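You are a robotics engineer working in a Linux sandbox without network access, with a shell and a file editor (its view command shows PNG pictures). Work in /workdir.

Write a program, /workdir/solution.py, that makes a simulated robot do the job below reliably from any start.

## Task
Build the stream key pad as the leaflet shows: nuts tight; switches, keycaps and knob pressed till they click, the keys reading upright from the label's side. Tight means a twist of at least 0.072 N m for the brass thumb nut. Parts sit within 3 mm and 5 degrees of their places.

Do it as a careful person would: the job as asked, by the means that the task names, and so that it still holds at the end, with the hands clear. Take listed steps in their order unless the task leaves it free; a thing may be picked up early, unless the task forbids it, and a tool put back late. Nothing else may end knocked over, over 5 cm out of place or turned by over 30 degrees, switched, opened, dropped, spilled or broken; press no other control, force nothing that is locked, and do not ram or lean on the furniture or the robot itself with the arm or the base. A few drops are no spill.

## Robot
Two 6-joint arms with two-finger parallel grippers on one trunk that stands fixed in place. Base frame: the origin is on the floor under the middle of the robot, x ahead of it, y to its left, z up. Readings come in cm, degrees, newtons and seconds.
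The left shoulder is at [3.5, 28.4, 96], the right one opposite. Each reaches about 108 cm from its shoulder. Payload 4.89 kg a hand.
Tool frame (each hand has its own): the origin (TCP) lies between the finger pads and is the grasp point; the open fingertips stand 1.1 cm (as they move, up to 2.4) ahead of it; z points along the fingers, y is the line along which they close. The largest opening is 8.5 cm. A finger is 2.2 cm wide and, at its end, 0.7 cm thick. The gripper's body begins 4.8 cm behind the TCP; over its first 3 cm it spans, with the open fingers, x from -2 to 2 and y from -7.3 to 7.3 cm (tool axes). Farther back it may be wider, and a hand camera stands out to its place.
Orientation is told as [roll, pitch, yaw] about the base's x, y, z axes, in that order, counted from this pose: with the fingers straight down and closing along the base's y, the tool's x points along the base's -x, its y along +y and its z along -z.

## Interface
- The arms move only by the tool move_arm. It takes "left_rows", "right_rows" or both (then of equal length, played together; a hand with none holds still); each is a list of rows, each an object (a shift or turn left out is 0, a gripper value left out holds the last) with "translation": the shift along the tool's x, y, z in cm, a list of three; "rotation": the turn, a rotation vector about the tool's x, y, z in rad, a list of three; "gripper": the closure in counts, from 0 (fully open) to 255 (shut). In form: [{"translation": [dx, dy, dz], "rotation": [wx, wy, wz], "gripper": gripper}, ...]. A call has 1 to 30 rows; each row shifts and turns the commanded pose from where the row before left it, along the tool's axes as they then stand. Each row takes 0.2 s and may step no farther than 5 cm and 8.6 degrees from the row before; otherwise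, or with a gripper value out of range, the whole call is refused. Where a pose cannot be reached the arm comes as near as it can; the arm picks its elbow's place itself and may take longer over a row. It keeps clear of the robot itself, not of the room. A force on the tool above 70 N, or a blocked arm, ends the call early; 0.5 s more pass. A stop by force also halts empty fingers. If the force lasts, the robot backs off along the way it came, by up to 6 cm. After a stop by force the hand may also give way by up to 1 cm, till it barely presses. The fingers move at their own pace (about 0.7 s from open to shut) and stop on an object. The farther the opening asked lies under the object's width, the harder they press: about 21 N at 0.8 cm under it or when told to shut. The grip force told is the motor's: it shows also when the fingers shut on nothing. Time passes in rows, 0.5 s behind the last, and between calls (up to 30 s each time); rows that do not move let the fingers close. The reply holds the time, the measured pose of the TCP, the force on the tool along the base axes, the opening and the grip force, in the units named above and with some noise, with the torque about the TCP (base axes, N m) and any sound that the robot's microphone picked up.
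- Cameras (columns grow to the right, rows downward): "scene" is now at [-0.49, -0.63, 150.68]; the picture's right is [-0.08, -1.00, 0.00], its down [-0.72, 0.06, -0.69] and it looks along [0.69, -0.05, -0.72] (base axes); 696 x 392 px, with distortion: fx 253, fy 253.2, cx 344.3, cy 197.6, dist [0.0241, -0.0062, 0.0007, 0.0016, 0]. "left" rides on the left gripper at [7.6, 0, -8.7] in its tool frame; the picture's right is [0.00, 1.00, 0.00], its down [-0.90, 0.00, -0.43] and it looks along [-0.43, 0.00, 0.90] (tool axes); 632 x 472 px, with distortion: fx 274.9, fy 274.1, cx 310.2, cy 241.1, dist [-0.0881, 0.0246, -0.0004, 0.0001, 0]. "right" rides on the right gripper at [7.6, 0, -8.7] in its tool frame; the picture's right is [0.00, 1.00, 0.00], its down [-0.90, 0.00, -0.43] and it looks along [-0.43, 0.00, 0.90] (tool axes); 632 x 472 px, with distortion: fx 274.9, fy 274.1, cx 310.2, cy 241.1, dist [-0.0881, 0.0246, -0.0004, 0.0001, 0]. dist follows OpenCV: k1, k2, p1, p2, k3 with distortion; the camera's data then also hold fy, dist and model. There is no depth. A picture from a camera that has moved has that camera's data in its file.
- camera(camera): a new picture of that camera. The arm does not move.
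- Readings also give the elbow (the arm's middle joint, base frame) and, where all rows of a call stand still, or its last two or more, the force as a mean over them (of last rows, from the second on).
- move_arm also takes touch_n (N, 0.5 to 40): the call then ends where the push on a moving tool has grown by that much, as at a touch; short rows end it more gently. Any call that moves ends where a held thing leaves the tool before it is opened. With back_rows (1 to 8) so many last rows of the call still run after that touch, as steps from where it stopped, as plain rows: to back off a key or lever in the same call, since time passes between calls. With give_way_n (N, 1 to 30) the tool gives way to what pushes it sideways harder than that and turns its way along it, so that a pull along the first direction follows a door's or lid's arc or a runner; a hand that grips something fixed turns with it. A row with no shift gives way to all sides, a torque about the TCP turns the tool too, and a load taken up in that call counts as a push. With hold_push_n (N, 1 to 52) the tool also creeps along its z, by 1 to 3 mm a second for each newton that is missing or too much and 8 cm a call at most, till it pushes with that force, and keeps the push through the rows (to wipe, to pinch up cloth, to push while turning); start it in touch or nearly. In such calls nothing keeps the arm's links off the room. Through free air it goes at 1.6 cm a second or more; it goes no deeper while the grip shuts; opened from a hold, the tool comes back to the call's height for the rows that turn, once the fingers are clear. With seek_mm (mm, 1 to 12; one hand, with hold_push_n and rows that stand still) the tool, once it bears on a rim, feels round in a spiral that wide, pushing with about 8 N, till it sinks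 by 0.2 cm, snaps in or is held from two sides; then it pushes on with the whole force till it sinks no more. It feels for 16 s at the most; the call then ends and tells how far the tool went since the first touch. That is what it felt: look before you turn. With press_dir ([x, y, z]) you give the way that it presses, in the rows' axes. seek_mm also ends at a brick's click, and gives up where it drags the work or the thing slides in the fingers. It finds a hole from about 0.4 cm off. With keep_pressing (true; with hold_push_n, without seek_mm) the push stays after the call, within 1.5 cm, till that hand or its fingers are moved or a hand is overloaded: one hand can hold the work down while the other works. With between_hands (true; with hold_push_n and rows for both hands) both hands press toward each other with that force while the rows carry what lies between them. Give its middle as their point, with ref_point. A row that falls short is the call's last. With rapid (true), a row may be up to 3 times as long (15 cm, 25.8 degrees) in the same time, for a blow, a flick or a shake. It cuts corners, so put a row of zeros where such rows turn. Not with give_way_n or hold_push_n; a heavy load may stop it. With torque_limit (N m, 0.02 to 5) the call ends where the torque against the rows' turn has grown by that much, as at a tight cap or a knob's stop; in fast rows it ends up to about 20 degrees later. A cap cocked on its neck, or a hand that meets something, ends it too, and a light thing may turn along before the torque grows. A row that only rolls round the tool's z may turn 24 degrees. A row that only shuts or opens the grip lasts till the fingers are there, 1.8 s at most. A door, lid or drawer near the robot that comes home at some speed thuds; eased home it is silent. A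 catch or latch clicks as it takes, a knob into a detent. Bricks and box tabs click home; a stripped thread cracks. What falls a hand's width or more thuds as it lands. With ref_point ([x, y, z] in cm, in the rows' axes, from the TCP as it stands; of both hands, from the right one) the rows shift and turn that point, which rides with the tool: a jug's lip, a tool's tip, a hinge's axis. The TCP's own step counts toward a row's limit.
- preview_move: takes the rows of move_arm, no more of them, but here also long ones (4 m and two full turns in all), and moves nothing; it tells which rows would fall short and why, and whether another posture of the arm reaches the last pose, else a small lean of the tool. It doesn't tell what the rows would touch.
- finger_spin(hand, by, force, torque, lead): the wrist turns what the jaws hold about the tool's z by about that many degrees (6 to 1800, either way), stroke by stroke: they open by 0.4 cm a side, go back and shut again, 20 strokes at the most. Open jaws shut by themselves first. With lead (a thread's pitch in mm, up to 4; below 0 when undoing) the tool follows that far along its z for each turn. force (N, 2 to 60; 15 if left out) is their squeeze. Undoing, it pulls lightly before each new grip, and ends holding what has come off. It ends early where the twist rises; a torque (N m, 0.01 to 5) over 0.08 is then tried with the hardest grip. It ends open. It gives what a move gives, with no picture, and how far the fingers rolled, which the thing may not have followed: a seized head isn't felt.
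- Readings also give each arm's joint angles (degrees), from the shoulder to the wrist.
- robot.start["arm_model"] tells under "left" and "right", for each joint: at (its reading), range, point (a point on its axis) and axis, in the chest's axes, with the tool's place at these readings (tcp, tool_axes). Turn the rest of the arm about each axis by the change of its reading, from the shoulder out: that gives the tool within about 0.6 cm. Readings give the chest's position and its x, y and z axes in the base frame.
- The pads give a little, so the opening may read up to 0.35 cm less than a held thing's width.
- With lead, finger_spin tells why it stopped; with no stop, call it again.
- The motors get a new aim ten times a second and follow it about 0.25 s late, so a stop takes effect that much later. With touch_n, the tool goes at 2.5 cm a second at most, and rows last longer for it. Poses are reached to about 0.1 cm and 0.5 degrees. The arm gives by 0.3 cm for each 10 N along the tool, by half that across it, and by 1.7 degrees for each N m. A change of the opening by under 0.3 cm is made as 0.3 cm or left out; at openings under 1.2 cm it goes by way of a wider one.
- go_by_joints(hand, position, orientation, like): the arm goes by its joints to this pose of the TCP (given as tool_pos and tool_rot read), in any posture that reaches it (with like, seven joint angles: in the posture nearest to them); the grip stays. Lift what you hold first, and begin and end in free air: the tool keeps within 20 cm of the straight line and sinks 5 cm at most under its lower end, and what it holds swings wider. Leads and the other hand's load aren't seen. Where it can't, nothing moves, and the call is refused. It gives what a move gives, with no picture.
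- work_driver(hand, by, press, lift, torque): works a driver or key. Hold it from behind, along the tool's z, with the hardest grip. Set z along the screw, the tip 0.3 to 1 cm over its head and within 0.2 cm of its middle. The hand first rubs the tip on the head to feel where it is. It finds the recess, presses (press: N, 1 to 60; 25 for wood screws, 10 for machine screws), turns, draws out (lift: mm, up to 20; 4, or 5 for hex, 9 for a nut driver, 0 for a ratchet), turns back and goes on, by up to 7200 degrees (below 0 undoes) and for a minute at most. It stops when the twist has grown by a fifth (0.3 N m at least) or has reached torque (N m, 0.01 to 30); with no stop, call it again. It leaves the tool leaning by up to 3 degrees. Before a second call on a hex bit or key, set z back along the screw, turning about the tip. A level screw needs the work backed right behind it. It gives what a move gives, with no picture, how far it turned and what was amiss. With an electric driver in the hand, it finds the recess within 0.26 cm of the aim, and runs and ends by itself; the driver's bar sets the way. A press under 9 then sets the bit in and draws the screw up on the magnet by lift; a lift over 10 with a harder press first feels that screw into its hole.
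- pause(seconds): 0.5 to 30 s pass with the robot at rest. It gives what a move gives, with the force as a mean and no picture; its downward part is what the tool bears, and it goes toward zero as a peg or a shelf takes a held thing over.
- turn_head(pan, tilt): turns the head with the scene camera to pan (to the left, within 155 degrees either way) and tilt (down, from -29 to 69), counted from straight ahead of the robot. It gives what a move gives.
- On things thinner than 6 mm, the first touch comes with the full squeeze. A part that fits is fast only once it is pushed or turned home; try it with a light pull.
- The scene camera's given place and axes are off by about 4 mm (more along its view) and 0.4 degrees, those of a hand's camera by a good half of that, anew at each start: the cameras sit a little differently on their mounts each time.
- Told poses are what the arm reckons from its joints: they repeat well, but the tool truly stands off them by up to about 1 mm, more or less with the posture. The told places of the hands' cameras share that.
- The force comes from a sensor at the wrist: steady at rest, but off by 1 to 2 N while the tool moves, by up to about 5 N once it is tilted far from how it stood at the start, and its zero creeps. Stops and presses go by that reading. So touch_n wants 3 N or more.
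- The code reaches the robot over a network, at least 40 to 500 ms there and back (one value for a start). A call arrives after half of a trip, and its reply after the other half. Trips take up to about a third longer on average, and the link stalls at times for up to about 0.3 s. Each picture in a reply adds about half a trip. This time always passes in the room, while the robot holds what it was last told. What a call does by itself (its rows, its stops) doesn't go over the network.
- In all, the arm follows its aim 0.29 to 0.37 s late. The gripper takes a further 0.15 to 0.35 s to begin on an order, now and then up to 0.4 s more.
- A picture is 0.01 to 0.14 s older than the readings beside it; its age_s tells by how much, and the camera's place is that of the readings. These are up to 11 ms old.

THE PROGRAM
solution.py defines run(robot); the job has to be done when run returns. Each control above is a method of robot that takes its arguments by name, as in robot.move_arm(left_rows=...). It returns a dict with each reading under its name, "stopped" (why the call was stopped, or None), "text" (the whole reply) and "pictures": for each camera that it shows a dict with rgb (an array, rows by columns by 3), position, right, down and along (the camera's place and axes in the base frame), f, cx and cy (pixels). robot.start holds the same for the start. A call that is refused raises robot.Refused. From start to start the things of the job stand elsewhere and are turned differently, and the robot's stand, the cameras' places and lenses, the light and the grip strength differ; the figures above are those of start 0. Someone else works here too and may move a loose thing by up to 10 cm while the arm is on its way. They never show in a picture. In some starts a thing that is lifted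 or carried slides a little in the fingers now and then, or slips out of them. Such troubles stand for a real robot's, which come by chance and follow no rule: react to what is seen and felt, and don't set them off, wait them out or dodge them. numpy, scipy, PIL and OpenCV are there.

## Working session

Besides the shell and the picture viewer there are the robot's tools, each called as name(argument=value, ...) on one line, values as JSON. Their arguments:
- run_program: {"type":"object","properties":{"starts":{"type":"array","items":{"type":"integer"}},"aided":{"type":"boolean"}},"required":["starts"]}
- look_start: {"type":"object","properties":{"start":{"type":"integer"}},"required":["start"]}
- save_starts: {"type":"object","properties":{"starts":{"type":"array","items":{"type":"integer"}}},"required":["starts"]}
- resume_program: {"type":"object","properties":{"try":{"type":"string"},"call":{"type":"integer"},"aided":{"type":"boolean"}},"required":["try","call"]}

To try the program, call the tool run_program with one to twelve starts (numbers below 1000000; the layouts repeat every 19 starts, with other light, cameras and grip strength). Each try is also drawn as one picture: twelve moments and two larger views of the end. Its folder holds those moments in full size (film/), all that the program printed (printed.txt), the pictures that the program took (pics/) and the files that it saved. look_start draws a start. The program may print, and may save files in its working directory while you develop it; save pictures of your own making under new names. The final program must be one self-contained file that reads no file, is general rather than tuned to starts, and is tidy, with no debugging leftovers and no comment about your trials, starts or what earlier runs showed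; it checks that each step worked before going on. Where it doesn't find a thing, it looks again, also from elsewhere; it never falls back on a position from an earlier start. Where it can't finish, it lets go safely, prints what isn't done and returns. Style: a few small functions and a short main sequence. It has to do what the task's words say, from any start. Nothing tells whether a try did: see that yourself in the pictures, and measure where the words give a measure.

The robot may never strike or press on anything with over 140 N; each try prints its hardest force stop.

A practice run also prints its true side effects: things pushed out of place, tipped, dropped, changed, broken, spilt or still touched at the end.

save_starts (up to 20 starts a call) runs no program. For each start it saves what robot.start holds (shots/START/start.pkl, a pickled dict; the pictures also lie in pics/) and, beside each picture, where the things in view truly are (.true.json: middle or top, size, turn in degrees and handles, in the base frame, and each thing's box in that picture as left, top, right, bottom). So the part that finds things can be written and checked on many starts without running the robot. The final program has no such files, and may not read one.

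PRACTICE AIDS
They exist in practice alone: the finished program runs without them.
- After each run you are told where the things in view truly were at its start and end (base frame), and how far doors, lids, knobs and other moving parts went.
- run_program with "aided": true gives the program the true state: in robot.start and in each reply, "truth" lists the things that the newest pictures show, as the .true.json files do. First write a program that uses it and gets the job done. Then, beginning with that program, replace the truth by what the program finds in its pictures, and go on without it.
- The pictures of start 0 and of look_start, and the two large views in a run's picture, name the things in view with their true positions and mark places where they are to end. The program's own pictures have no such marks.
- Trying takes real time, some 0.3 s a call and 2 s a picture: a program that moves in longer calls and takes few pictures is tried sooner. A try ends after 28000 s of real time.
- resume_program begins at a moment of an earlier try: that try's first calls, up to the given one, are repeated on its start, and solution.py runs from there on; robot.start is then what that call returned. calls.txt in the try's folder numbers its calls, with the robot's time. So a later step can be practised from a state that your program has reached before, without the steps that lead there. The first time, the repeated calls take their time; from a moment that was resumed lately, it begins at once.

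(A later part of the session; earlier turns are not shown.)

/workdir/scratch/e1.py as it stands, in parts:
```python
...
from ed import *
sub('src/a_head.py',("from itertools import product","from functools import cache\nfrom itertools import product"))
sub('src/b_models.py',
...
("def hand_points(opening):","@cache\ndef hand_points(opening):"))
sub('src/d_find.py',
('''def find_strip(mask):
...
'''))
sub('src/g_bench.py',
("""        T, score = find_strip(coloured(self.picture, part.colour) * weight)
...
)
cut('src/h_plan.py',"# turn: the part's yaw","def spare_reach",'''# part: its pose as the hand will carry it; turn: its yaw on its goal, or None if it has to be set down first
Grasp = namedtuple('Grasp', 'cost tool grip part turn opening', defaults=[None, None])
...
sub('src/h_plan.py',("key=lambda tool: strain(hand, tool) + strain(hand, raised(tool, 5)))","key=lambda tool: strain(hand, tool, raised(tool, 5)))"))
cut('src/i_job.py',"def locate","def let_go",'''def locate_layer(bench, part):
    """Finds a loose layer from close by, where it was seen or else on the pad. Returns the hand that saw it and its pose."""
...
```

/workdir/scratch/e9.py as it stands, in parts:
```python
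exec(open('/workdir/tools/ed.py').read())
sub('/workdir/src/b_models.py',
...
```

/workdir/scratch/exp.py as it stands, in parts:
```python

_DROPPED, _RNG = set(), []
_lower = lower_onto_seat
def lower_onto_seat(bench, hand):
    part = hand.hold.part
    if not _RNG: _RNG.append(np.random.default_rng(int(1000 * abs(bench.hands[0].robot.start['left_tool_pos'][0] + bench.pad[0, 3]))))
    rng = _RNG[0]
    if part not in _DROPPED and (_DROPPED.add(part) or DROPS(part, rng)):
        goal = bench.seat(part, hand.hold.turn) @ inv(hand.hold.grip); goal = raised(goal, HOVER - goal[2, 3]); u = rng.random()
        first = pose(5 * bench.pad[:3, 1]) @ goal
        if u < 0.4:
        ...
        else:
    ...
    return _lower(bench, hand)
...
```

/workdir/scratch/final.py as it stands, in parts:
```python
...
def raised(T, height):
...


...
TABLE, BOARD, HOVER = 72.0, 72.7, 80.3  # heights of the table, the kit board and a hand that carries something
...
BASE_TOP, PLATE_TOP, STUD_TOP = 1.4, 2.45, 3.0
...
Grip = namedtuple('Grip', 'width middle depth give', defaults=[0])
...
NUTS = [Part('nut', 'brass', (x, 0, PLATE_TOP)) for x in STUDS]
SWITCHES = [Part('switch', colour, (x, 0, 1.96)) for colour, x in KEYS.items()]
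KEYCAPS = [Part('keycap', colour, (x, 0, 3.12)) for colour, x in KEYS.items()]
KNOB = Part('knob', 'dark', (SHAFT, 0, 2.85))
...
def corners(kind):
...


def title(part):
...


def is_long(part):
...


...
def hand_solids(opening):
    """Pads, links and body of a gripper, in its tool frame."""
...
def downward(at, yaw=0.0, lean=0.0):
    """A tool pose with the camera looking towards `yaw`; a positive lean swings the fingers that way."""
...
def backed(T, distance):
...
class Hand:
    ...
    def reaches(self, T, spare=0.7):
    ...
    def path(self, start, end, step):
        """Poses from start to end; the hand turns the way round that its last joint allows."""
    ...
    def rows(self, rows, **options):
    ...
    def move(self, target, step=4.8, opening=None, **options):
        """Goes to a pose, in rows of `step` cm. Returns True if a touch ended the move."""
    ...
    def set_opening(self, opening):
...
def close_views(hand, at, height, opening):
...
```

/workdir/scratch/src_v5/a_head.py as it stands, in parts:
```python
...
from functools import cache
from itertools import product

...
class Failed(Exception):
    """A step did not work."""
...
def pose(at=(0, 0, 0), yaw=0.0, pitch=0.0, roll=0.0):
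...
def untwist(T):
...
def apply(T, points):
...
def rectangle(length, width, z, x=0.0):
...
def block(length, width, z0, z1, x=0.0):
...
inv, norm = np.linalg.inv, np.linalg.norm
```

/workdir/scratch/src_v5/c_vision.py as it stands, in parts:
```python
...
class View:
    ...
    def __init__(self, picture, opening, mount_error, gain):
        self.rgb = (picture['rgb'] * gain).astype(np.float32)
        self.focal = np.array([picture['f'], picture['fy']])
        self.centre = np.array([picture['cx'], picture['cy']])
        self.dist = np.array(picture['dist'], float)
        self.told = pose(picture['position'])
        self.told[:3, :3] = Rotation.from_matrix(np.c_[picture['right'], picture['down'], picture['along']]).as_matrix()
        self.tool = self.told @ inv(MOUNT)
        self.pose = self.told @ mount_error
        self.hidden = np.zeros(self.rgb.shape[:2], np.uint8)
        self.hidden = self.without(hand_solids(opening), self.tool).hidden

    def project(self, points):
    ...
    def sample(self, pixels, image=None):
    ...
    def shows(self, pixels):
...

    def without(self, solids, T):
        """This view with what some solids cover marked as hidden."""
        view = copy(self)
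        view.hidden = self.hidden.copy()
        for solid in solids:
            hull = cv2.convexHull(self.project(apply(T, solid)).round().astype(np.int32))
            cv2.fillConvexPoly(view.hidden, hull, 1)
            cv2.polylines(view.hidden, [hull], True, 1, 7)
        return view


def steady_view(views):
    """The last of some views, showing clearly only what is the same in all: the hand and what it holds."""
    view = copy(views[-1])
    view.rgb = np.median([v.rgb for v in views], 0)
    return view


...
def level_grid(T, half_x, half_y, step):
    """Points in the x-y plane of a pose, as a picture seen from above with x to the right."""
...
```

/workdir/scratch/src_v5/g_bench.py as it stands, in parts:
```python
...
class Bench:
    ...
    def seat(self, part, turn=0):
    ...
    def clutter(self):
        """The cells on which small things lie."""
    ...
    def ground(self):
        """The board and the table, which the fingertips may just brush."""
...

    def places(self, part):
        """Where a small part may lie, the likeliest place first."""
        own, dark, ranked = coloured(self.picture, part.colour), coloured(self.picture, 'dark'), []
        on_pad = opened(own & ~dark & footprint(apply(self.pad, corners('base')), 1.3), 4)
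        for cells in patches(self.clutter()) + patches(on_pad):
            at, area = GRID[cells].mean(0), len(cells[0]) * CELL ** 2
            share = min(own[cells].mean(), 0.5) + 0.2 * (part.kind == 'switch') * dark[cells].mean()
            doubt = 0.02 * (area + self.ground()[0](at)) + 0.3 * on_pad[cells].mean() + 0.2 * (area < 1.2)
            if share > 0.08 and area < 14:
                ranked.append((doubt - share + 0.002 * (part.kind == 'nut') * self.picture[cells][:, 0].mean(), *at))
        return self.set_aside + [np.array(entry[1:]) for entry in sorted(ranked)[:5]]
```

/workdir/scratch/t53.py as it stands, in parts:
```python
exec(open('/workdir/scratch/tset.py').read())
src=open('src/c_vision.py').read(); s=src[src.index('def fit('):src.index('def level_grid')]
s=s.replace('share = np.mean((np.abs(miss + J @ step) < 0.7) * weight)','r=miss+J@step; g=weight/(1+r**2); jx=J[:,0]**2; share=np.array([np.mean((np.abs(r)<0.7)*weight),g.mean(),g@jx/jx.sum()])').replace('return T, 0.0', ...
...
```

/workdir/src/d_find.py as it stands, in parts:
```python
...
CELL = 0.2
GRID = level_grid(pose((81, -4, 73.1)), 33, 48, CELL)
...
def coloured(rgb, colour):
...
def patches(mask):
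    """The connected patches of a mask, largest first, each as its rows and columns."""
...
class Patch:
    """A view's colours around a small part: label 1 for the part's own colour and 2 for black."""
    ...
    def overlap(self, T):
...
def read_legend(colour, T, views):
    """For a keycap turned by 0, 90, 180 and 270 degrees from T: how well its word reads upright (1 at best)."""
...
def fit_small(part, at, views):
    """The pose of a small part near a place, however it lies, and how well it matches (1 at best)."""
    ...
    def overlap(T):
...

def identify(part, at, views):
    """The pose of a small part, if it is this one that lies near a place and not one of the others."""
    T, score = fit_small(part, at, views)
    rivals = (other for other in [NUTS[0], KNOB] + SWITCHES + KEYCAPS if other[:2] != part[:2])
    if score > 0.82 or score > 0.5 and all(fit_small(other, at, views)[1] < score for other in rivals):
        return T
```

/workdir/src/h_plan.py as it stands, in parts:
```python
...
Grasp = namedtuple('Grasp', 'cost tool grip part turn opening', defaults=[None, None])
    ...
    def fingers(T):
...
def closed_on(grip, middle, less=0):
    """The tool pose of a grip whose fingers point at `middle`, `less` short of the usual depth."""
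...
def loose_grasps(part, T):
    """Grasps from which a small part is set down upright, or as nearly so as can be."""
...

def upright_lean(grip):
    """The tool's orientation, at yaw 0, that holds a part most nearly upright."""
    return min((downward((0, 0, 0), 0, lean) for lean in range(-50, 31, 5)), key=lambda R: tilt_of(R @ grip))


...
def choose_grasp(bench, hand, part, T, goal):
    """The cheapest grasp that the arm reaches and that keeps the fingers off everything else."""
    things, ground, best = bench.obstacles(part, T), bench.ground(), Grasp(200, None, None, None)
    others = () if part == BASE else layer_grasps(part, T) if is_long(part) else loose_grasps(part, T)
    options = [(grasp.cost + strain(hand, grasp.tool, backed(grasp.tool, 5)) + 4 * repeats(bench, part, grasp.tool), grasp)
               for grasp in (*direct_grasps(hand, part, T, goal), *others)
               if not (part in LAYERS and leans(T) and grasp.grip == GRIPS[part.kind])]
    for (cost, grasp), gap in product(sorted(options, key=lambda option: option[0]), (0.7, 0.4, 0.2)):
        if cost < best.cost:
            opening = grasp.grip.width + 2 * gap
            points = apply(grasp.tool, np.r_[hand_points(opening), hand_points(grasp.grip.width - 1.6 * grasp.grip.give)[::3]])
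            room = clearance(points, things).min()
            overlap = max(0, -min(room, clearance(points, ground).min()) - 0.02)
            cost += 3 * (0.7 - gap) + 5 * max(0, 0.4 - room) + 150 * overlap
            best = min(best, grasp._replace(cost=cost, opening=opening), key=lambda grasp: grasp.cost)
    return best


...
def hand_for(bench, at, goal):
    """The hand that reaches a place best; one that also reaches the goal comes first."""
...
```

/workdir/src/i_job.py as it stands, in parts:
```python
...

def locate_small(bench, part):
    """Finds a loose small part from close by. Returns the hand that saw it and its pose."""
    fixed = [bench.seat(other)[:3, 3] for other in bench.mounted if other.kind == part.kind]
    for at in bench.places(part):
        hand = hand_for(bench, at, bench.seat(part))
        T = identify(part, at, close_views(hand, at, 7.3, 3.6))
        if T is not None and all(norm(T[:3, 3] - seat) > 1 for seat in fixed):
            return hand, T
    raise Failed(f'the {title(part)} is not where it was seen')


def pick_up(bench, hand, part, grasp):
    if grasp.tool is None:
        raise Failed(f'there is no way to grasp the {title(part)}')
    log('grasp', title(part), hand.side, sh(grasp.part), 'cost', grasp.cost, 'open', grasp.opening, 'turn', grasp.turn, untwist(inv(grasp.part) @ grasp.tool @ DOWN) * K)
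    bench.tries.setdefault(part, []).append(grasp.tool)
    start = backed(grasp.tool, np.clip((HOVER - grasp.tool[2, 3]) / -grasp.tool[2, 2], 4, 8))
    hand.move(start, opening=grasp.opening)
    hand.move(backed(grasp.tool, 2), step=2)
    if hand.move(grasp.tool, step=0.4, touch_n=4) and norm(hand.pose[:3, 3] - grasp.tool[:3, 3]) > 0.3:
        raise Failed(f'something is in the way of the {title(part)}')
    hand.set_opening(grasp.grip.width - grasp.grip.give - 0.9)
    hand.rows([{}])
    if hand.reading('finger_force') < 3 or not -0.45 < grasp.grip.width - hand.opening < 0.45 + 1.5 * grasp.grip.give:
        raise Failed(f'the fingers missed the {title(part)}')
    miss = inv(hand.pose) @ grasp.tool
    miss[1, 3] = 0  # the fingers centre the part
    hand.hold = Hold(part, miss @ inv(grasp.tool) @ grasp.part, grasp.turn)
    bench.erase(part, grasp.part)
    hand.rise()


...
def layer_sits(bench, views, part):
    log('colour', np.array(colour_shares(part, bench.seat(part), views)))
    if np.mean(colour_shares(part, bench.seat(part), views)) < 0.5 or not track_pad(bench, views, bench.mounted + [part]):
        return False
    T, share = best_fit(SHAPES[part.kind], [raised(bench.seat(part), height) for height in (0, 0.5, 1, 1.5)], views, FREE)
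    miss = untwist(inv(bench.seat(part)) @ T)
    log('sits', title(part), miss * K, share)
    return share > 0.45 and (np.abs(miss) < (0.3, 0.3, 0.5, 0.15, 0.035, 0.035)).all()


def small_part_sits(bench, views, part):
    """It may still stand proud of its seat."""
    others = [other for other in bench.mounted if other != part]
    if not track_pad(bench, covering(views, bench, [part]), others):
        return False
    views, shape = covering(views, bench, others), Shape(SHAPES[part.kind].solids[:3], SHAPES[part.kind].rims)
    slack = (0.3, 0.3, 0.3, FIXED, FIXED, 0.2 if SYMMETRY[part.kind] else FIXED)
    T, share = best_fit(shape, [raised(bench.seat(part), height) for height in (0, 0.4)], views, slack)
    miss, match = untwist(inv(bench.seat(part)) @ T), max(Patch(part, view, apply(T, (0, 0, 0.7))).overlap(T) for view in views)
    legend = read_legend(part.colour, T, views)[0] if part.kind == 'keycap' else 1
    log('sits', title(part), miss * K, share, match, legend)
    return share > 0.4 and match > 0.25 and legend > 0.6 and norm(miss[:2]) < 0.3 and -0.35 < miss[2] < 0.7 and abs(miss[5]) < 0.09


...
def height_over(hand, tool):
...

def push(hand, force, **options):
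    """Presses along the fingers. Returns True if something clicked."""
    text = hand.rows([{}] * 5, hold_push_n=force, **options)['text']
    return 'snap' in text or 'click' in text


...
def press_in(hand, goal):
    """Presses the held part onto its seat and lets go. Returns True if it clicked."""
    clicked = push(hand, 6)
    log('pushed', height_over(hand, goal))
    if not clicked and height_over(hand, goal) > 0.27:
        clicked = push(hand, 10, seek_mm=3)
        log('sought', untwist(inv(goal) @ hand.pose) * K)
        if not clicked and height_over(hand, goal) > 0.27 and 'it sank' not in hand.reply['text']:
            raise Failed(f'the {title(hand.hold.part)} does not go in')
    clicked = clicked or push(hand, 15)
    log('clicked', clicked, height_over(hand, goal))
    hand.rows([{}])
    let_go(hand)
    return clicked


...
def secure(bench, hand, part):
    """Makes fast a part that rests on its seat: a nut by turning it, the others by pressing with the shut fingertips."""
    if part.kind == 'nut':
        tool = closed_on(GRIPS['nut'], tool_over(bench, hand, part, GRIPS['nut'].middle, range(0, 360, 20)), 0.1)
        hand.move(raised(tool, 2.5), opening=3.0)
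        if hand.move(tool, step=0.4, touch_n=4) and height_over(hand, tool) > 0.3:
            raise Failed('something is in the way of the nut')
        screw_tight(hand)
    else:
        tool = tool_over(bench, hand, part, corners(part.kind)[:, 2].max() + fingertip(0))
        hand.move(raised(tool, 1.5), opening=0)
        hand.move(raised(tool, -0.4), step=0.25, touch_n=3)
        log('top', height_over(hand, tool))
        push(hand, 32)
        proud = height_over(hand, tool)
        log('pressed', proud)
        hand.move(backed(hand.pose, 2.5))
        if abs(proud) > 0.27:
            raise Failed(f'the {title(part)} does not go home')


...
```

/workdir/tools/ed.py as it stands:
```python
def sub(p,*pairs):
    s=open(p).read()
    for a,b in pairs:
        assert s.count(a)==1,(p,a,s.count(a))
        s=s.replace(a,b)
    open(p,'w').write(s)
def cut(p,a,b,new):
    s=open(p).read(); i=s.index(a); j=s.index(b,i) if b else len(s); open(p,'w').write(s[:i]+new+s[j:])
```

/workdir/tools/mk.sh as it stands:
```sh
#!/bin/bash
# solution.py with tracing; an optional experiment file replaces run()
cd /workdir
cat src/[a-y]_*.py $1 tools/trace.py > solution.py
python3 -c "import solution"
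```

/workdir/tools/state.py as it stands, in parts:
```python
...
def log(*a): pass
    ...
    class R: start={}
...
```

```bash
cd /workdir && cat > scratch/e2.py <<'EOF'
exec(open('/workdir/tools/ed.py').read())
cut('src/c_vision.py','    def without(self','\n\ndef steady_view','''    def silhouette(self, solids, T):
        mask = np.zeros(self.rgb.shape[:2], np.uint8)
        for solid in solids:
            hull = cv2.convexHull(self.project(apply(T, solid)).round().astype(np.int32))
            cv2.fillConvexPoly(mask, hull, 1)
            cv2.polylines(mask, [hull], True, 1, 7)
        return mask

    def without(self, solids, T, but=()):
        """This view with what some solids cover marked as hidden."""
        view = copy(self)
        view.hidden = self.hidden | (self.silhouette(solids, T) > self.silhouette(but, T))
        return view
''')
sub('src/c_vision.py',("""        self.hidden = np.zeros(self.rgb.shape[:2], np.uint8)
        self.hidden = self.without(hand_solids(opening), self.tool).hidden
""","""        self.hidden = self.silhouette(hand_solids(opening), self.tool)
"""))
sub('src/a_head.py',("from itertools import product","from itertools import chain, product"))
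cut('src/d_find.py','def identify(',None,'''def identify(part, at, views):
    """The pose of a small part, if it is this one that lies near a place and not one of the others."""
    T, score = fit_small(part, at, views)
    rivals = (fit_small(other, at, views) for other in [NUTS[0], KNOB] + SWITCHES + KEYCAPS if other[:2] != part[:2])
    if score > 0.82 or score > 0.5 and all(other < score or norm(R[:2, 3] - T[:2, 3]) > 1.6 for R, other in rivals):
        return T


def colour_peaks(colour, grid, views):
    """The points of a grid at which the views show most of a colour, up to three."""
    own = shown = 0
    for view in views:
        pixels = view.project(grid)
        own += cv2.GaussianBlur(1.0 * coloured(view.sample(pixels), colour) * view.shows(pixels), (0, 0), 2)
        shown += cv2.GaussianBlur(1.0 * view.shows(pixels), (0, 0), 2)
    score = own / (shown + 0.5)
    for _ in range(3):
        if score.max() > 0.15:
            yield (at := grid.reshape(-1, 3)[score.argmax()])
            score[norm(grid[..., :2] - at[:2], axis=2) < 1.8] = 0
''')
cut('src/g_bench.py','    def places(',None,'''    def places(self, part):
        """Where a small part may lie, the likeliest place first."""
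        own, dark, ranked = coloured(self.picture, part.colour), coloured(self.picture, 'dark'), []
        for cells in patches(self.clutter()):
            at, area = GRID[cells].mean(0), len(cells[0]) * CELL ** 2
            share = min(own[cells].mean(), 0.5) + 0.2 * (part.kind == 'switch') * dark[cells].mean()
            doubt = 0.02 * (area + self.ground()[0](at)) + 0.2 * (area < 1.2)
            if share > 0.08 and area < 14:
                ranked.append((doubt - share + 0.002 * (part.kind == 'nut') * self.picture[cells][:, 0].mean(), *at))
        return self.set_aside + [np.array(entry[1:]) for entry in sorted(ranked)[:5]]
''')
sub('src/h_plan.py',('''def upright_lean(''','''def rough_grasps(part, T):
    """Grasps from any side that at least bring an awkwardly lying small part into the open."""
    for yaw in range(0, 360, 15):
        points = apply(pose(yaw=-yaw) @ T, corners(part.kind))
        middle, width = (points.min(0) + points.max(0)) / 2, round(np.ptp(points[:, 1]), 1)
        for lean, shift, depth in product(range(-30, 46, 15), (0, 0.6, -0.6), (0.35, 0)):
            grip = Grip(width, 0, depth, 0.4)
            tool = pose(yaw=yaw) @ closed_on(grip, downward(middle + (shift, 0, 0), 0, lean))
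            yield Grasp(35 + 10 * width + abs(lean) / 15 + 4 * abs(shift) - 10 * depth, tool, grip, T)


def upright_lean('''),
("else loose_grasps(part, T)","else chain(loose_grasps(part, T), rough_grasps(part, T))"))
cut('src/i_job.py','def locate_small(','def pick_up(','''def past_walls(bench, views):
    """The views without the pad's sides, which are as dark as the knob and the switches."""
    body = np.r_[block(17.2, 5.55, 0, BASE_TOP), rectangle(16.8, 4.8, PLATE_TOP)]
    return [view.without([body], bench.pad, but=[rectangle(16.3, 4.3, PLATE_TOP)]) for view in views]


def places_at_pad(bench, part):
    """Looks for a small part on and beside the pad, where the picture from above does not show it."""
    grid = level_grid(pose((0, 0, 0.7)), 11.6, 5.6, 0.2)
    grid[(np.abs(grid[..., :2]) < (8.6, 2.6)).all(2), 2] += PLATE_TOP
    views = close_views(hand_for(bench, bench.pad[:3, 3], bench.pad), bench.pad[:3, 3], 12, 8.5)
    yield from colour_peaks(part.colour, apply(bench.pad, grid), past_walls(bench, views))


def locate_small(bench, part):
    """Finds a loose small part from close by. Returns the hand that saw it and its pose."""
    fixed = [bench.seat(other)[:3, 3] for other in bench.mounted if other.kind == part.kind]
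    for at in chain(bench.places(part), places_at_pad(bench, part)):
        hand = hand_for(bench, at, bench.seat(part))
        T = identify(part, at, past_walls(bench, close_views(hand, at, 7.3, 3.6)))
        log('place', at, 'found' if T is not None else 'no')
        if T is not None and all(norm(T[:3, 3] - seat) > 1 for seat in fixed):
            return hand, T
    raise Failed(f'the {title(part)} is not where it was seen')


''')
sub('src/i_job.py',
("""    miss, match = untwist(inv(bench.seat(part)) @ T), max(Patch(part, view, apply(T, (0, 0, 0.7))).overlap(T) for view in views)
    legend = read_legend(part.colour, T, views)[0] if part.kind == 'keycap' else 1
    log('sits', title(part), miss * K, share, match, legend)
    return share > 0.4 and match > 0.25 and legend > 0.6 and norm(miss[:2]) < 0.3 and -0.35 < miss[2] < 0.7 and abs(miss[5]) < 0.09
""","""    miss = untwist(inv(bench.seat(part)) @ T)
    if part.kind == 'keycap':
        match = read_legend(part.colour, T, views)[0]
    else:
        match = max(Patch(part, view, apply(T, (0, 0, 0.7))).overlap(T) for view in views)
    log('sits', title(part), miss * K, share, match, 1)
    return share > 0.45 and match > 0.63 and norm(miss[:2]) < 0.3 and -0.35 < miss[2] < 0.7 and abs(miss[5]) < 0.09
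"""),
('''def push(hand, force, **options):
    """Presses along the fingers. Returns True if something clicked."""
    text = hand.rows([{}] * 5, hold_push_n=force, **options)['text']
    return 'snap' in text or 'click' in text
''','''def clicks(reply):
    return 'snap' in reply['text'] or 'click' in reply['text']


def push(hand, force, **options):
    """Presses along the fingers. Returns True if something clicked."""
    return clicks(hand.rows([{}] * 5, hold_push_n=force, **options))
'''),
("""    log('clicked', clicked, height_over(hand, goal))
    hand.rows([{}])
""","""    clicked |= clicks(hand.rows([{}]))
    log('clicked', clicked, height_over(hand, goal))
"""))
EOF
python3 scratch/e2.py; tools/mk.sh; cat tools/state.py; grep -h -E "'hold_push_n'" runs/021*/log.txt | sed 's/.*w[0-9.]* [0-9.]* //' | sed 's/[0-9.]\+/N/g' | sort | uniq -c | sort -rn | cut -c1-260
```

```text
# state.py run step: draws the bench's picture with the masks
exec(open('/workdir/tools/at.py').read().split("if sys.argv[0]")[0])
def log(*a): pass
def bench_of(run,step):
    s=[s for s in pickle.load(open(f'/workdir/runs/{run}/states.pkl','rb')) if s['step']==step][0]
    class R: start={}
    b=Bench(R); st,hs,w=pickle.loads(s['state'])
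    for k in ('loose','homes','grasps'): st[k]={Part(*p):v for p,v in st[k].items()}
    st['mounted']=[Part(*p) for p in st['mounted']]; st['picture']=st['picture'].astype(np.float32)
    b.__dict__.update(st); b.working=b.hands[w]
    for h,d in zip(b.hands,hs): h.__dict__.update(d)
    return b
def bench_picture(b,k=2):
    im=up(b.picture.clip(0,255).astype(np.uint8),k).copy()
    for m,c in ((b.bystanders,(255,0,255)),(b.clutter(),(0,255,0)),(b.covered(1.3),(0,200,255))):
        cs,_=cv2.findContours(cv2.resize(m.astype(np.uint8),None,fx=k,fy=k,interpolation=cv2.INTER_NEAREST),cv2.RETR_LIST,cv2.CHAIN_APPROX_NONE); cv2.drawContours(im,cs,-1,c,1)
    return np.rot90(im).copy()
if sys.argv[0].endswith('state.py'):
    a=sys.argv[1:]; sheet([bench_picture(bench_of(r,int(s))) for r,s in zip(a[::2],a[1::2])],2,'/workdir/scratch/a.png',a[::2])
    114 
     64 heard: snap
      5 (right hand): it sank and bears again,or is held from two sides; the commanded pose is now the measured one
      4 the right tool went since the first touch: [-N,N,-N]
      3 the right tool went since the first touch: [N,N,-N]
      3 (left hand): it sank and bears again,or is held from two sides; the commanded pose is now the measured one
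      2 the right tool went since the first touch: [-N,-N,-N]
      2 heard: snap,snap
      1 the right tool went since the first touch: [N,-N,N]
      1 the right tool went since the first touch: [N,-N,-N]
      1 the right tool went since the first touch: [-N,-N,N]
```

```bash
cd /workdir && cat > scratch/e2.py <<'EOF'
exec(open('/workdir/tools/ed.py').read())
sub('src/i_job.py',
("""        push(hand, 32)
        proud = height_over(hand, tool)
        log('pressed', proud)
        hand.move(backed(hand.pose, 2.5))
        if abs(proud) > 0.27:
            raise Failed(f'the {title(part)} does not go home')
""","""        home = push(hand, 32) or abs(height_over(hand, tool)) < 0.25
        log('pressed', height_over(hand, tool), home)
        hand.move(backed(hand.pose, 2.5))
        if not home:
            del bench.tries[part]  # so that it is taken off and put on anew
            raise Failed(f'the {title(part)} does not go home')
"""))
sub('tools/state.py',("'grasps'","'tries'"))
EOF
python3 scratch/e2.py; cat tools/resume0.py; grep -nE '^ *(29[89]|300|21[01]|212) ' runs/021_start122/calls.txt | cut -c1-120;  head -3 runs/021_start122/calls.txt | cut -c1-150
```

```text
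# resume0.py run step [extra.py]: like resume.py, but from any call within a step: begins with a new survey
import sys,pickle,zlib,base64,subprocess,numpy as np
run,step=sys.argv[1],int(sys.argv[2]); last=int(sys.argv[3]); extra=open(sys.argv[4]).read() if len(sys.argv)>4 else ''
S=pickle.load(open(f'/workdir/runs/{run}/shots.pkl','rb'))
cal={s['side']:(s['err'].tolist(),s['gain'].tolist()) for s in S}
L=[l for l in open(f'/workdir/runs/{run}/log.txt') if l.startswith('pad ')][-1]
import re,json
m=re.match(r'pad (\[.*\]) y(\S+)',L)
open('/workdir/scratch/exp.py','w').write(f'''

def prepare(bench): pass
def run(robot):
    bench = Bench(robot)
    for h in bench.hands:
        h.mount_error, h.gain = map(np.array, {cal!r}[h.side]); h.calibrated = True
    bench.mounted = list(dict.fromkeys(p for f, p in STEPS[:{step}]))
    bench.pad, bench.ready = pose({m[1]}, {m[2]}), True
    bench.working = min(bench.hands, key=lambda h: h.pose[2, 3])
    prepare(bench)
    try:
        for step, part in STEPS[{step}:{last}+1]:
            persist(bench, step, part)
        print('done')
    except Failed as trouble:
        print('not done', trouble)
    park(bench.working)
'''+extra)
subprocess.run(['/workdir/tools/mk.sh','scratch/exp.py'])
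210:210 503.9 s camera
211:211 507.0 s move_arm
212:212 507.1 s camera
298:298 834.4 s camera
299:299 835.8 s move_arm
300:300 838.0 s move_arm
1 1.8 s move_arm
2 4.0 s move_arm
3 8.8 s move_arm
```

```bash
cd /workdir && echo "
def prepare(bench): bench.tries[SWITCHES[0]] = []
" > scratch/x.py && python3 tools/resume0.py 021_start122 6 6 scratch/x.py; grep -E '^211 ' runs/021_start115/calls.txt
```

```text
211 526.5 s move_arm
```

resume_program(try="021_start122", call=299)

```text
start 122: the program ran to its end; ended at 1410 s after 304 calls; force stops 0; side effects: none; picture: runs/022_start122/film.png
truly, at the start (base frame, cm): stream pad base middle [72.4, 7.7, 74.2], turned -155.0 degrees; pink foam sheet middle [86.2, 23.4, 73.7], turned -91.0 degrees; green circuit board middle [78.2, 23.5, 74.4], turned -91.0 degrees; silver switch plate middle [70.2, 23.6, 73.7], turned -91.0 degrees; brass thumb nut middle [81.9, -23.5, 73.3], turned -178.0 degrees; brass thumb nut middle [86.3, -12.1, 73.3], turned 116.0 degrees; red pad switch middle [72.9, -17.2, 73.5], turned 112.0 degrees; red pad keycap middle [78.8, -11.5, 73.2], turned 57.0 degrees; blue pad switch middle [68.7, -31.2, 72.8], turned 65.0 degrees; blue pad keycap middle [76.7, -27.5, 72.9], turned 88.0 degrees; yellow pad switch middle [61.7, -7.2, 73.5], turned 59.0 degrees; yellow pad keycap middle [66.9, -7.1, 73.2], turned 141.0 degrees; black volume knob middle [91.0, -19.0, 73.5], turned 158.0 degrees; key pad kit board middle [76.4, 3.0, 72.7], turned -91.0 degrees
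truly, at the end (base frame, cm): stream pad base middle [74.3, 3.5, 74.2], turned 151.0 degrees; pink foam sheet middle [74.4, 3.5, 74.3], turned -29.0 degrees; green circuit board middle [74.4, 3.6, 75.4], turned 151.0 degrees; silver switch plate middle [74.4, 3.5, 74.9], turned 151.0 degrees; brass thumb nut middle [67.8, 7.1, 75.7], turned -167.0 degrees; brass thumb nut middle [80.8, 0.0, 75.7], turned 88.0 degrees; red pad switch middle [78.5, 1.3, 75.4], turned 61.0 degrees; red pad keycap middle [78.8, -11.5, 73.2], turned 57.0 degrees; blue pad switch middle [68.7, -31.2, 72.8], turned 65.0 degrees; yellow pad switch middle [61.7, -7.2, 73.5], turned 59.0 degrees; yellow pad keycap middle [66.9, -7.1, 73.2], turned 141.0 degrees; black volume knob middle [91.0, -19.0, 73.5], turned 158.0 degrees
the red switch has slipped out of the fingers
the red switch has slipped out of the fingers
the red switch has slipped out of the fingers
done
```

```bash
cd /workdir && grep -E 'STEP|small|grasp|TROUBLE|held|sits|^top|pressed|pushed|sought|clicked|place|pad' runs/022_start122/log.txt | grep -v ' 0.00$' | cut -c1-190; grep -B6 -m1 'has slipped' runs/022_start122/log.txt | cut -c1-200
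```

```text
STEP 6 red switch call 0 clock 835.80
sits red switch [0.07, 0.03, -0.03, 0.0, 0.0, -7.14] 0.34 0.40 1
sits red switch [0.06, 0.09, -0.04, 0.0, 0.0, -1.77] 0.42 0.29 1
  small red switch [79.14, -12.05, 72.53] y-124.2 t19.2 0.58
  small red keycap [78.88, -11.68, 72.78] y57.2 t0.0 1.02
place [79.05, -11.81, 73.1] no
  small red switch [91.16, -19.14, 72.35] y134.8 t172.3 0.46
place [90.95, -19.13, 73.1] no
  small red switch [77.39, 2.66, 75.71] y-16.7 t108.3 0.74
  small nut [79.67, 0.73, 75.04] y-3.4 t0.0 0.82
  small knob [77.08, 1.92, 75.19] y-117.7 t22.3 0.50
  small blue switch [77.29, 2.74, 75.68] y26.7 t109.9 0.49
  small yellow switch [77.29, 2.74, 75.68] y26.7 t109.9 0.49
  small red keycap [77.13, 2.42, 75.31] y33.8 t100.1 0.46
  small yellow keycap [79.77, 0.45, 76.11] y-161.3 t113.4 0.64
place [76.9, 1.75, 75.82] found
grasp red switch left [77.39, 2.66, 75.71] y-16.7 t108.3 cost 49.38 open 1.90 turn None [-0.8, 1.66, -1.25, -121.85, 91.66, 51.96]
  #63 955.6 l  [77.5,3.17,79.97] [-0.1,30.0,73.4] F[-0.4,0.1,0.0] Tz-0.04 w0.61 0.1 stopped in row 3 (left hand): the held thing left the tool; the commanded pose is now the measured one
TROUBLE Failed('the red switch has slipped out of the fingers')
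sits red switch [0.12, -0.05, 0.29, 0.0, -0.0, 6.34] 0.38 0.25 1
sits red switch [-0.03, 0.07, 0.02, 0.0, 0.0, 0.17] 0.47 0.20 1
  small red switch [79.09, -12.09, 72.54] y54.3 t18.8 0.58
  small red keycap [78.89, -11.7, 72.78] y57.2 t0.0 1.02
place [79.07, -11.77, 73.1] no
  small red switch [91.15, -19.21, 72.32] y138.0 t169.9 0.47
place [90.87, -19.24, 73.1] no
  small red switch [77.34, 2.05, 75.89] y60.5 t111.7 0.75
  small nut [79.59, 0.2, 75.04] y-1.3 t0.0 0.83
  small knob [77.35, 1.15, 75.14] y-150.0 t29.6 0.50
  small blue switch [77.34, 2.04, 75.88] y56.5 t110.9 0.60
  small yellow switch [77.34, 2.04, 75.88] y56.5 t110.9 0.60
  small red keycap [77.43, 1.65, 75.3] y30.8 t111.1 0.45
  small yellow keycap [79.72, 0.52, 75.63] y-69.1 t57.7 0.64
place [76.89, 1.11, 75.84] found
grasp red switch left [77.34, 2.05, 75.89] y60.5 t111.7 cost 50.68 open 1.90 turn None [-2.73, 0.17, 0.48, -132.12, 2.54, 117.35]
  #127 1077.0 l  [76.83,0.61,80.36] [0.1,-15.3,69.6] F[0.7,-0.5,-1.0] Tz0.04 w0.65 0.1 stopped in row 3 (left hand): the held thing left the tool; the commanded pose is now the measured one
TROUBLE Failed('the red switch has slipped out of the fingers')
sits red switch [0.07, -0.02, 0.17, 0.0, -0.0, 4.82] 0.39 0.31 1
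sits red switch [0.11, 0.06, 0.47, 0.0, 0.0, -0.14] 0.49 0.27 1
  small red switch [79.11, -12.06, 72.54] y55.3 t18.6 0.58
  small red keycap [78.9, -11.69, 72.76] y57.3 t0.0 1.03
place [79.08, -11.87, 73.1] no
  small red switch [91.13, -19.17, 72.35] y132.7 t168.5 0.45
place [90.91, -19.28, 73.1] no
  small red switch [77.75, 1.89, 75.95] y59.6 t112.5 0.75
  small nut [79.93, 0.03, 75.04] y-3.5 t0.0 0.82
  small knob [77.75, 1.02, 75.18] y-150.0 t31.3 0.50
  small blue switch [77.75, 1.89, 75.95] y58.6 t112.3 0.60
  small yellow switch [77.75, 1.89, 75.95] y58.6 t112.3 0.60
  small red keycap [77.83, 1.5, 75.3] y30.3 t111.6 0.45
  small yellow keycap [79.99, 0.34, 75.65] y-67.9 t52.6 0.63
place [77.3, 0.99, 75.78] found
grasp red switch left [77.75, 1.89, 75.95] y59.6 t112.5 cost 45.77 open 1.90 turn None [-2.73, 0.13, 1.16, -116.79, 1.52, 133.16]
  #192 1200.9 l  [78.12,2.37,80.41] [1.8,-9.9,64.8] F[-0.2,-0.3,0.0] Tz0.01 w0.68 0.0 stopped in row 3 (left hand): the held thing left the tool; the commanded pose is now the measured one
TROUBLE Failed('the red switch has slipped out of the fingers')
pad [74.47, 3.61, 72.69] y151.3 t0.0 0.81
sits red switch [0.06, 0.01, 0.21, 0.0, 0.0, 0.84] 0.32 0.21 1
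sits red switch [0.22, -0.09, -0.11, 0.0, 0.0, -0.63] 0.37 0.24 1
  small red switch [78.7, -11.72, 72.39] y146.7 t0.0 0.56
  small red keycap [78.88, -11.69, 72.78] y57.0 t0.0 1.03
place [79.11, -11.88, 73.1] no
  small red switch [91.16, -19.18, 72.25] y135.9 t167.9 0.47
place [90.78, -19.16, 73.1] no
  small red switch [77.85, 2.95, 75.97] y51.2 t100.4 0.76
  small knob [77.79, 2.05, 74.96] y-150.0 t29.3 0.55
  small blue switch [77.42, 2.66, 76.06] y120.0 t149.9 0.44
  small yellow switch [77.42, 2.66, 76.06] y120.0 t149.9 0.44
  small red keycap [77.81, 2.54, 75.41] y33.1 t99.7 0.49
place [77.48, 2.02, 75.81] found
grasp red switch left [77.85, 2.95, 75.97] y51.2 t100.4 cost 27.65 open 2.90 turn None [-2.12, 0.1, 1.56, -102.22, 1.91, 144.9]
  small red switch [75.01, -6.03, 72.73] y59.6 t0.0 0.82
  small red keycap [75.44, -5.63, 73.04] y-45.5 t87.0 0.68
place [74.8, -6.05, 73.37] found
grasp red switch right [75.01, -6.03, 72.73] y59.6 t0.0 cost 0.30 open 2.90 turn 180 [0.0, -0.0, 3.06, -0.0, -0.0, 0.0]
held [-0.0, -0.0, -0.0, 0.0, 1.24, -0.0] 0.91 1.44
pushed -0.02
clicked True -0.12
sits red switch [-0.01, 0.01, -0.04, -0.0, -0.0, 0.25] 0.77 0.83 1
  #58 948.4 l  [78.03,5.16,81.37] [-0.2,30.2,73.0] F[-0.6,-0.1,0.5] Tz-0.03 w1.86 0.0 
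  #59 949.8 l  [77.77,4.21,79.61] [-0.2,30.2,72.9] F[-0.8,0.1,0.3] Tz-0.01 w1.86 0.1 
  #60 952.0 l {'touch_n': 4} [77.51,3.22,77.85] [-0.2,30.2,73.4] F[-0.2,0.2,0.5] Tz-0.05 w1.86 0.1 
  #61 953.4 l  [77.59,3.33,78.21] [-0.4,30.2,73.1] F[-0.5,5.1,6.2] Tz-0.17 w1.48 17.9 
  #62 954.4 l  [77.52,3.32,78.2] [-0.3,30.2,73.2] F[-2.1,4.7,6.5] Tz-0.19 w1.56 19.8 
  #63 955.6 l  [77.5,3.17,79.97] [-0.1,30.0,73.4] F[-0.4,0.1,0.0] Tz-0.04 w0.61 0.1 stopped in row 3 (left hand): the held thing left the tool; the commanded pose is now the measured one
TROUBLE Failed('the red switch has slipped out of the fingers')
```

```bash
cd /workdir && cat > scratch/e2.py <<'EOF'
exec(open('/workdir/tools/ed.py').read())
sub('src/h_plan.py',("Grasp(35 + 10 * width + abs(lean) / 15 + 4 * abs(shift) - 10 * depth,","Grasp(35 + 8 * width + abs(lean) / 8 + 10 * abs(shift) - 15 * depth,"))
EOF
python3 scratch/e2.py; echo "
def prepare(bench): pass
" > scratch/x.py && python3 tools/resume0.py 021_start115 4 4 scratch/x.py
```

```text
(no output)
```

resume_program(try="021_start115", call=211)

```text
start 115: the program ran to its end; ended at 850 s after 89 calls; force stops 0; side effects: none; picture: runs/023_start115/film.png
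truly, at the start (base frame, cm): stream pad base middle [75.4, 6.9, 74.2], turned -3.0 degrees; pink foam sheet middle [89.5, 24.5, 73.7], turned -90.0 degrees; green circuit board middle [81.5, 24.5, 74.4], turned -90.0 degrees; silver switch plate middle [73.5, 24.5, 73.7], turned -90.0 degrees; brass thumb nut middle [103.8, -24.0, 72.6], turned 23.0 degrees; brass thumb nut middle [90.7, -24.1, 73.3], turned -134.0 degrees; red pad switch middle [79.1, -25.7, 73.5], turned 101.0 degrees; red pad keycap middle [74.0, -14.0, 73.2], turned 130.0 degrees; blue pad switch middle [66.3, -23.1, 73.5], turned -12.0 degrees; blue pad keycap middle [67.2, -0.4, 73.2], turned -88.0 degrees; yellow pad switch middle [67.6, -12.7, 73.5], turned 165.0 degrees; yellow pad keycap middle [65.9, 13.6, 73.2], turned -150.0 degrees; black volume knob middle [99.2, -2.8, 72.8], turned -168.0 degrees; key pad kit board middle [80.0, 4.0, 72.7], turned -90.0 degrees
truly, at the end (base frame, cm): stream pad base middle [75.5, 5.4, 74.2], turned -46.0 degrees; pink foam sheet middle [75.5, 5.4, 74.3], turned -46.0 degrees; green circuit board middle [75.5, 5.4, 75.4], turned -45.0 degrees; silver switch plate middle [75.5, 5.4, 74.9], turned -46.0 degrees; brass thumb nut middle [80.6, 0.1, 75.7], turned 72.0 degrees; brass thumb nut middle [70.3, 10.7, 75.7], turned -127.0 degrees; red pad switch middle [79.1, -25.7, 73.5], turned 101.0 degrees; red pad keycap middle [74.0, -14.0, 73.2], turned 130.0 degrees; blue pad switch middle [66.3, -23.1, 73.5], turned -12.0 degrees; blue pad keycap middle [67.2, -0.4, 73.2], turned -88.0 degrees; yellow pad switch middle [67.6, -12.7, 73.5], turned 165.0 degrees; yellow pad keycap middle [65.9, 13.6, 73.2], turned -150.0 degrees; black volume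 knob middle [99.2, -2.8, 72.8], turned -168.0 degrees
done
```

```bash
cd /workdir && grep -E 'grasp|TROUBLE' runs/023_start115/log.txt | cut -c1-170; cat > scratch/drop2.py <<'EOF'

_DROPPED, _RNG = set(), []
_lower = lower_onto_seat
def lower_onto_seat(bench, hand):
    part = hand.hold.part
    if not _RNG: _RNG.append(np.random.default_rng(int(1000 * abs(bench.hands[0].robot.start['left_tool_pos'][0] + bench.pad[0, 3]))))
    rng = _RNG[0]
    if part not in _DROPPED and (_DROPPED.add(part) or not is_long(part)):
        goal = bench.seat(part, hand.hold.turn) @ inv(hand.hold.grip); goal = raised(goal, HOVER - goal[2, 3]); u = rng.random()
        first = pose(5 * bench.pad[:3, 1]) @ goal
        if u < 0.3:
            way = hand.path(hand.pose, first, 1.0); at = way[int(rng.random() * len(way))]
        elif u < 0.9:
            at = pose(rng.uniform(-5, 5) * bench.pad[:3, 1]) @ goal
        else:
            at = raised(goal, -rng.uniform(0, 1.2))
        hand.move(at if hand.reaches(at) else goal)
        log('DROP', title(part), untwist(inv(goal) @ hand.pose) * K)
        hand.hold = None; hand.set_opening(hand.opening + 1.0)
        raise Failed('drop')
    return _lower(bench, hand)
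STEPS = [s for s in STEPS if s[0] is mount]
EOF
tools/mk.sh scratch/drop2.py
```

```text
grasp nut right [103.88, -23.12, 73.06] y88.6 t88.8 cost 44.70 open 2.80 turn None [-1.79, 1.03, 0.73, 53.01, -87.79, -93.83]
grasp nut right [86.0, -5.06, 73.7] y32.1 t87.5 cost 27.86 open 3.25 turn None [-1.8, 0.02, 0.93, -0.54, -87.51, -0.51]
grasp nut right [85.86, -5.09, 72.75] y1.1 t0.0 cost 0.62 open 3.25 turn 120 [0.0, 0.0, 2.65, -0.0, -0.0, -60.0]
```

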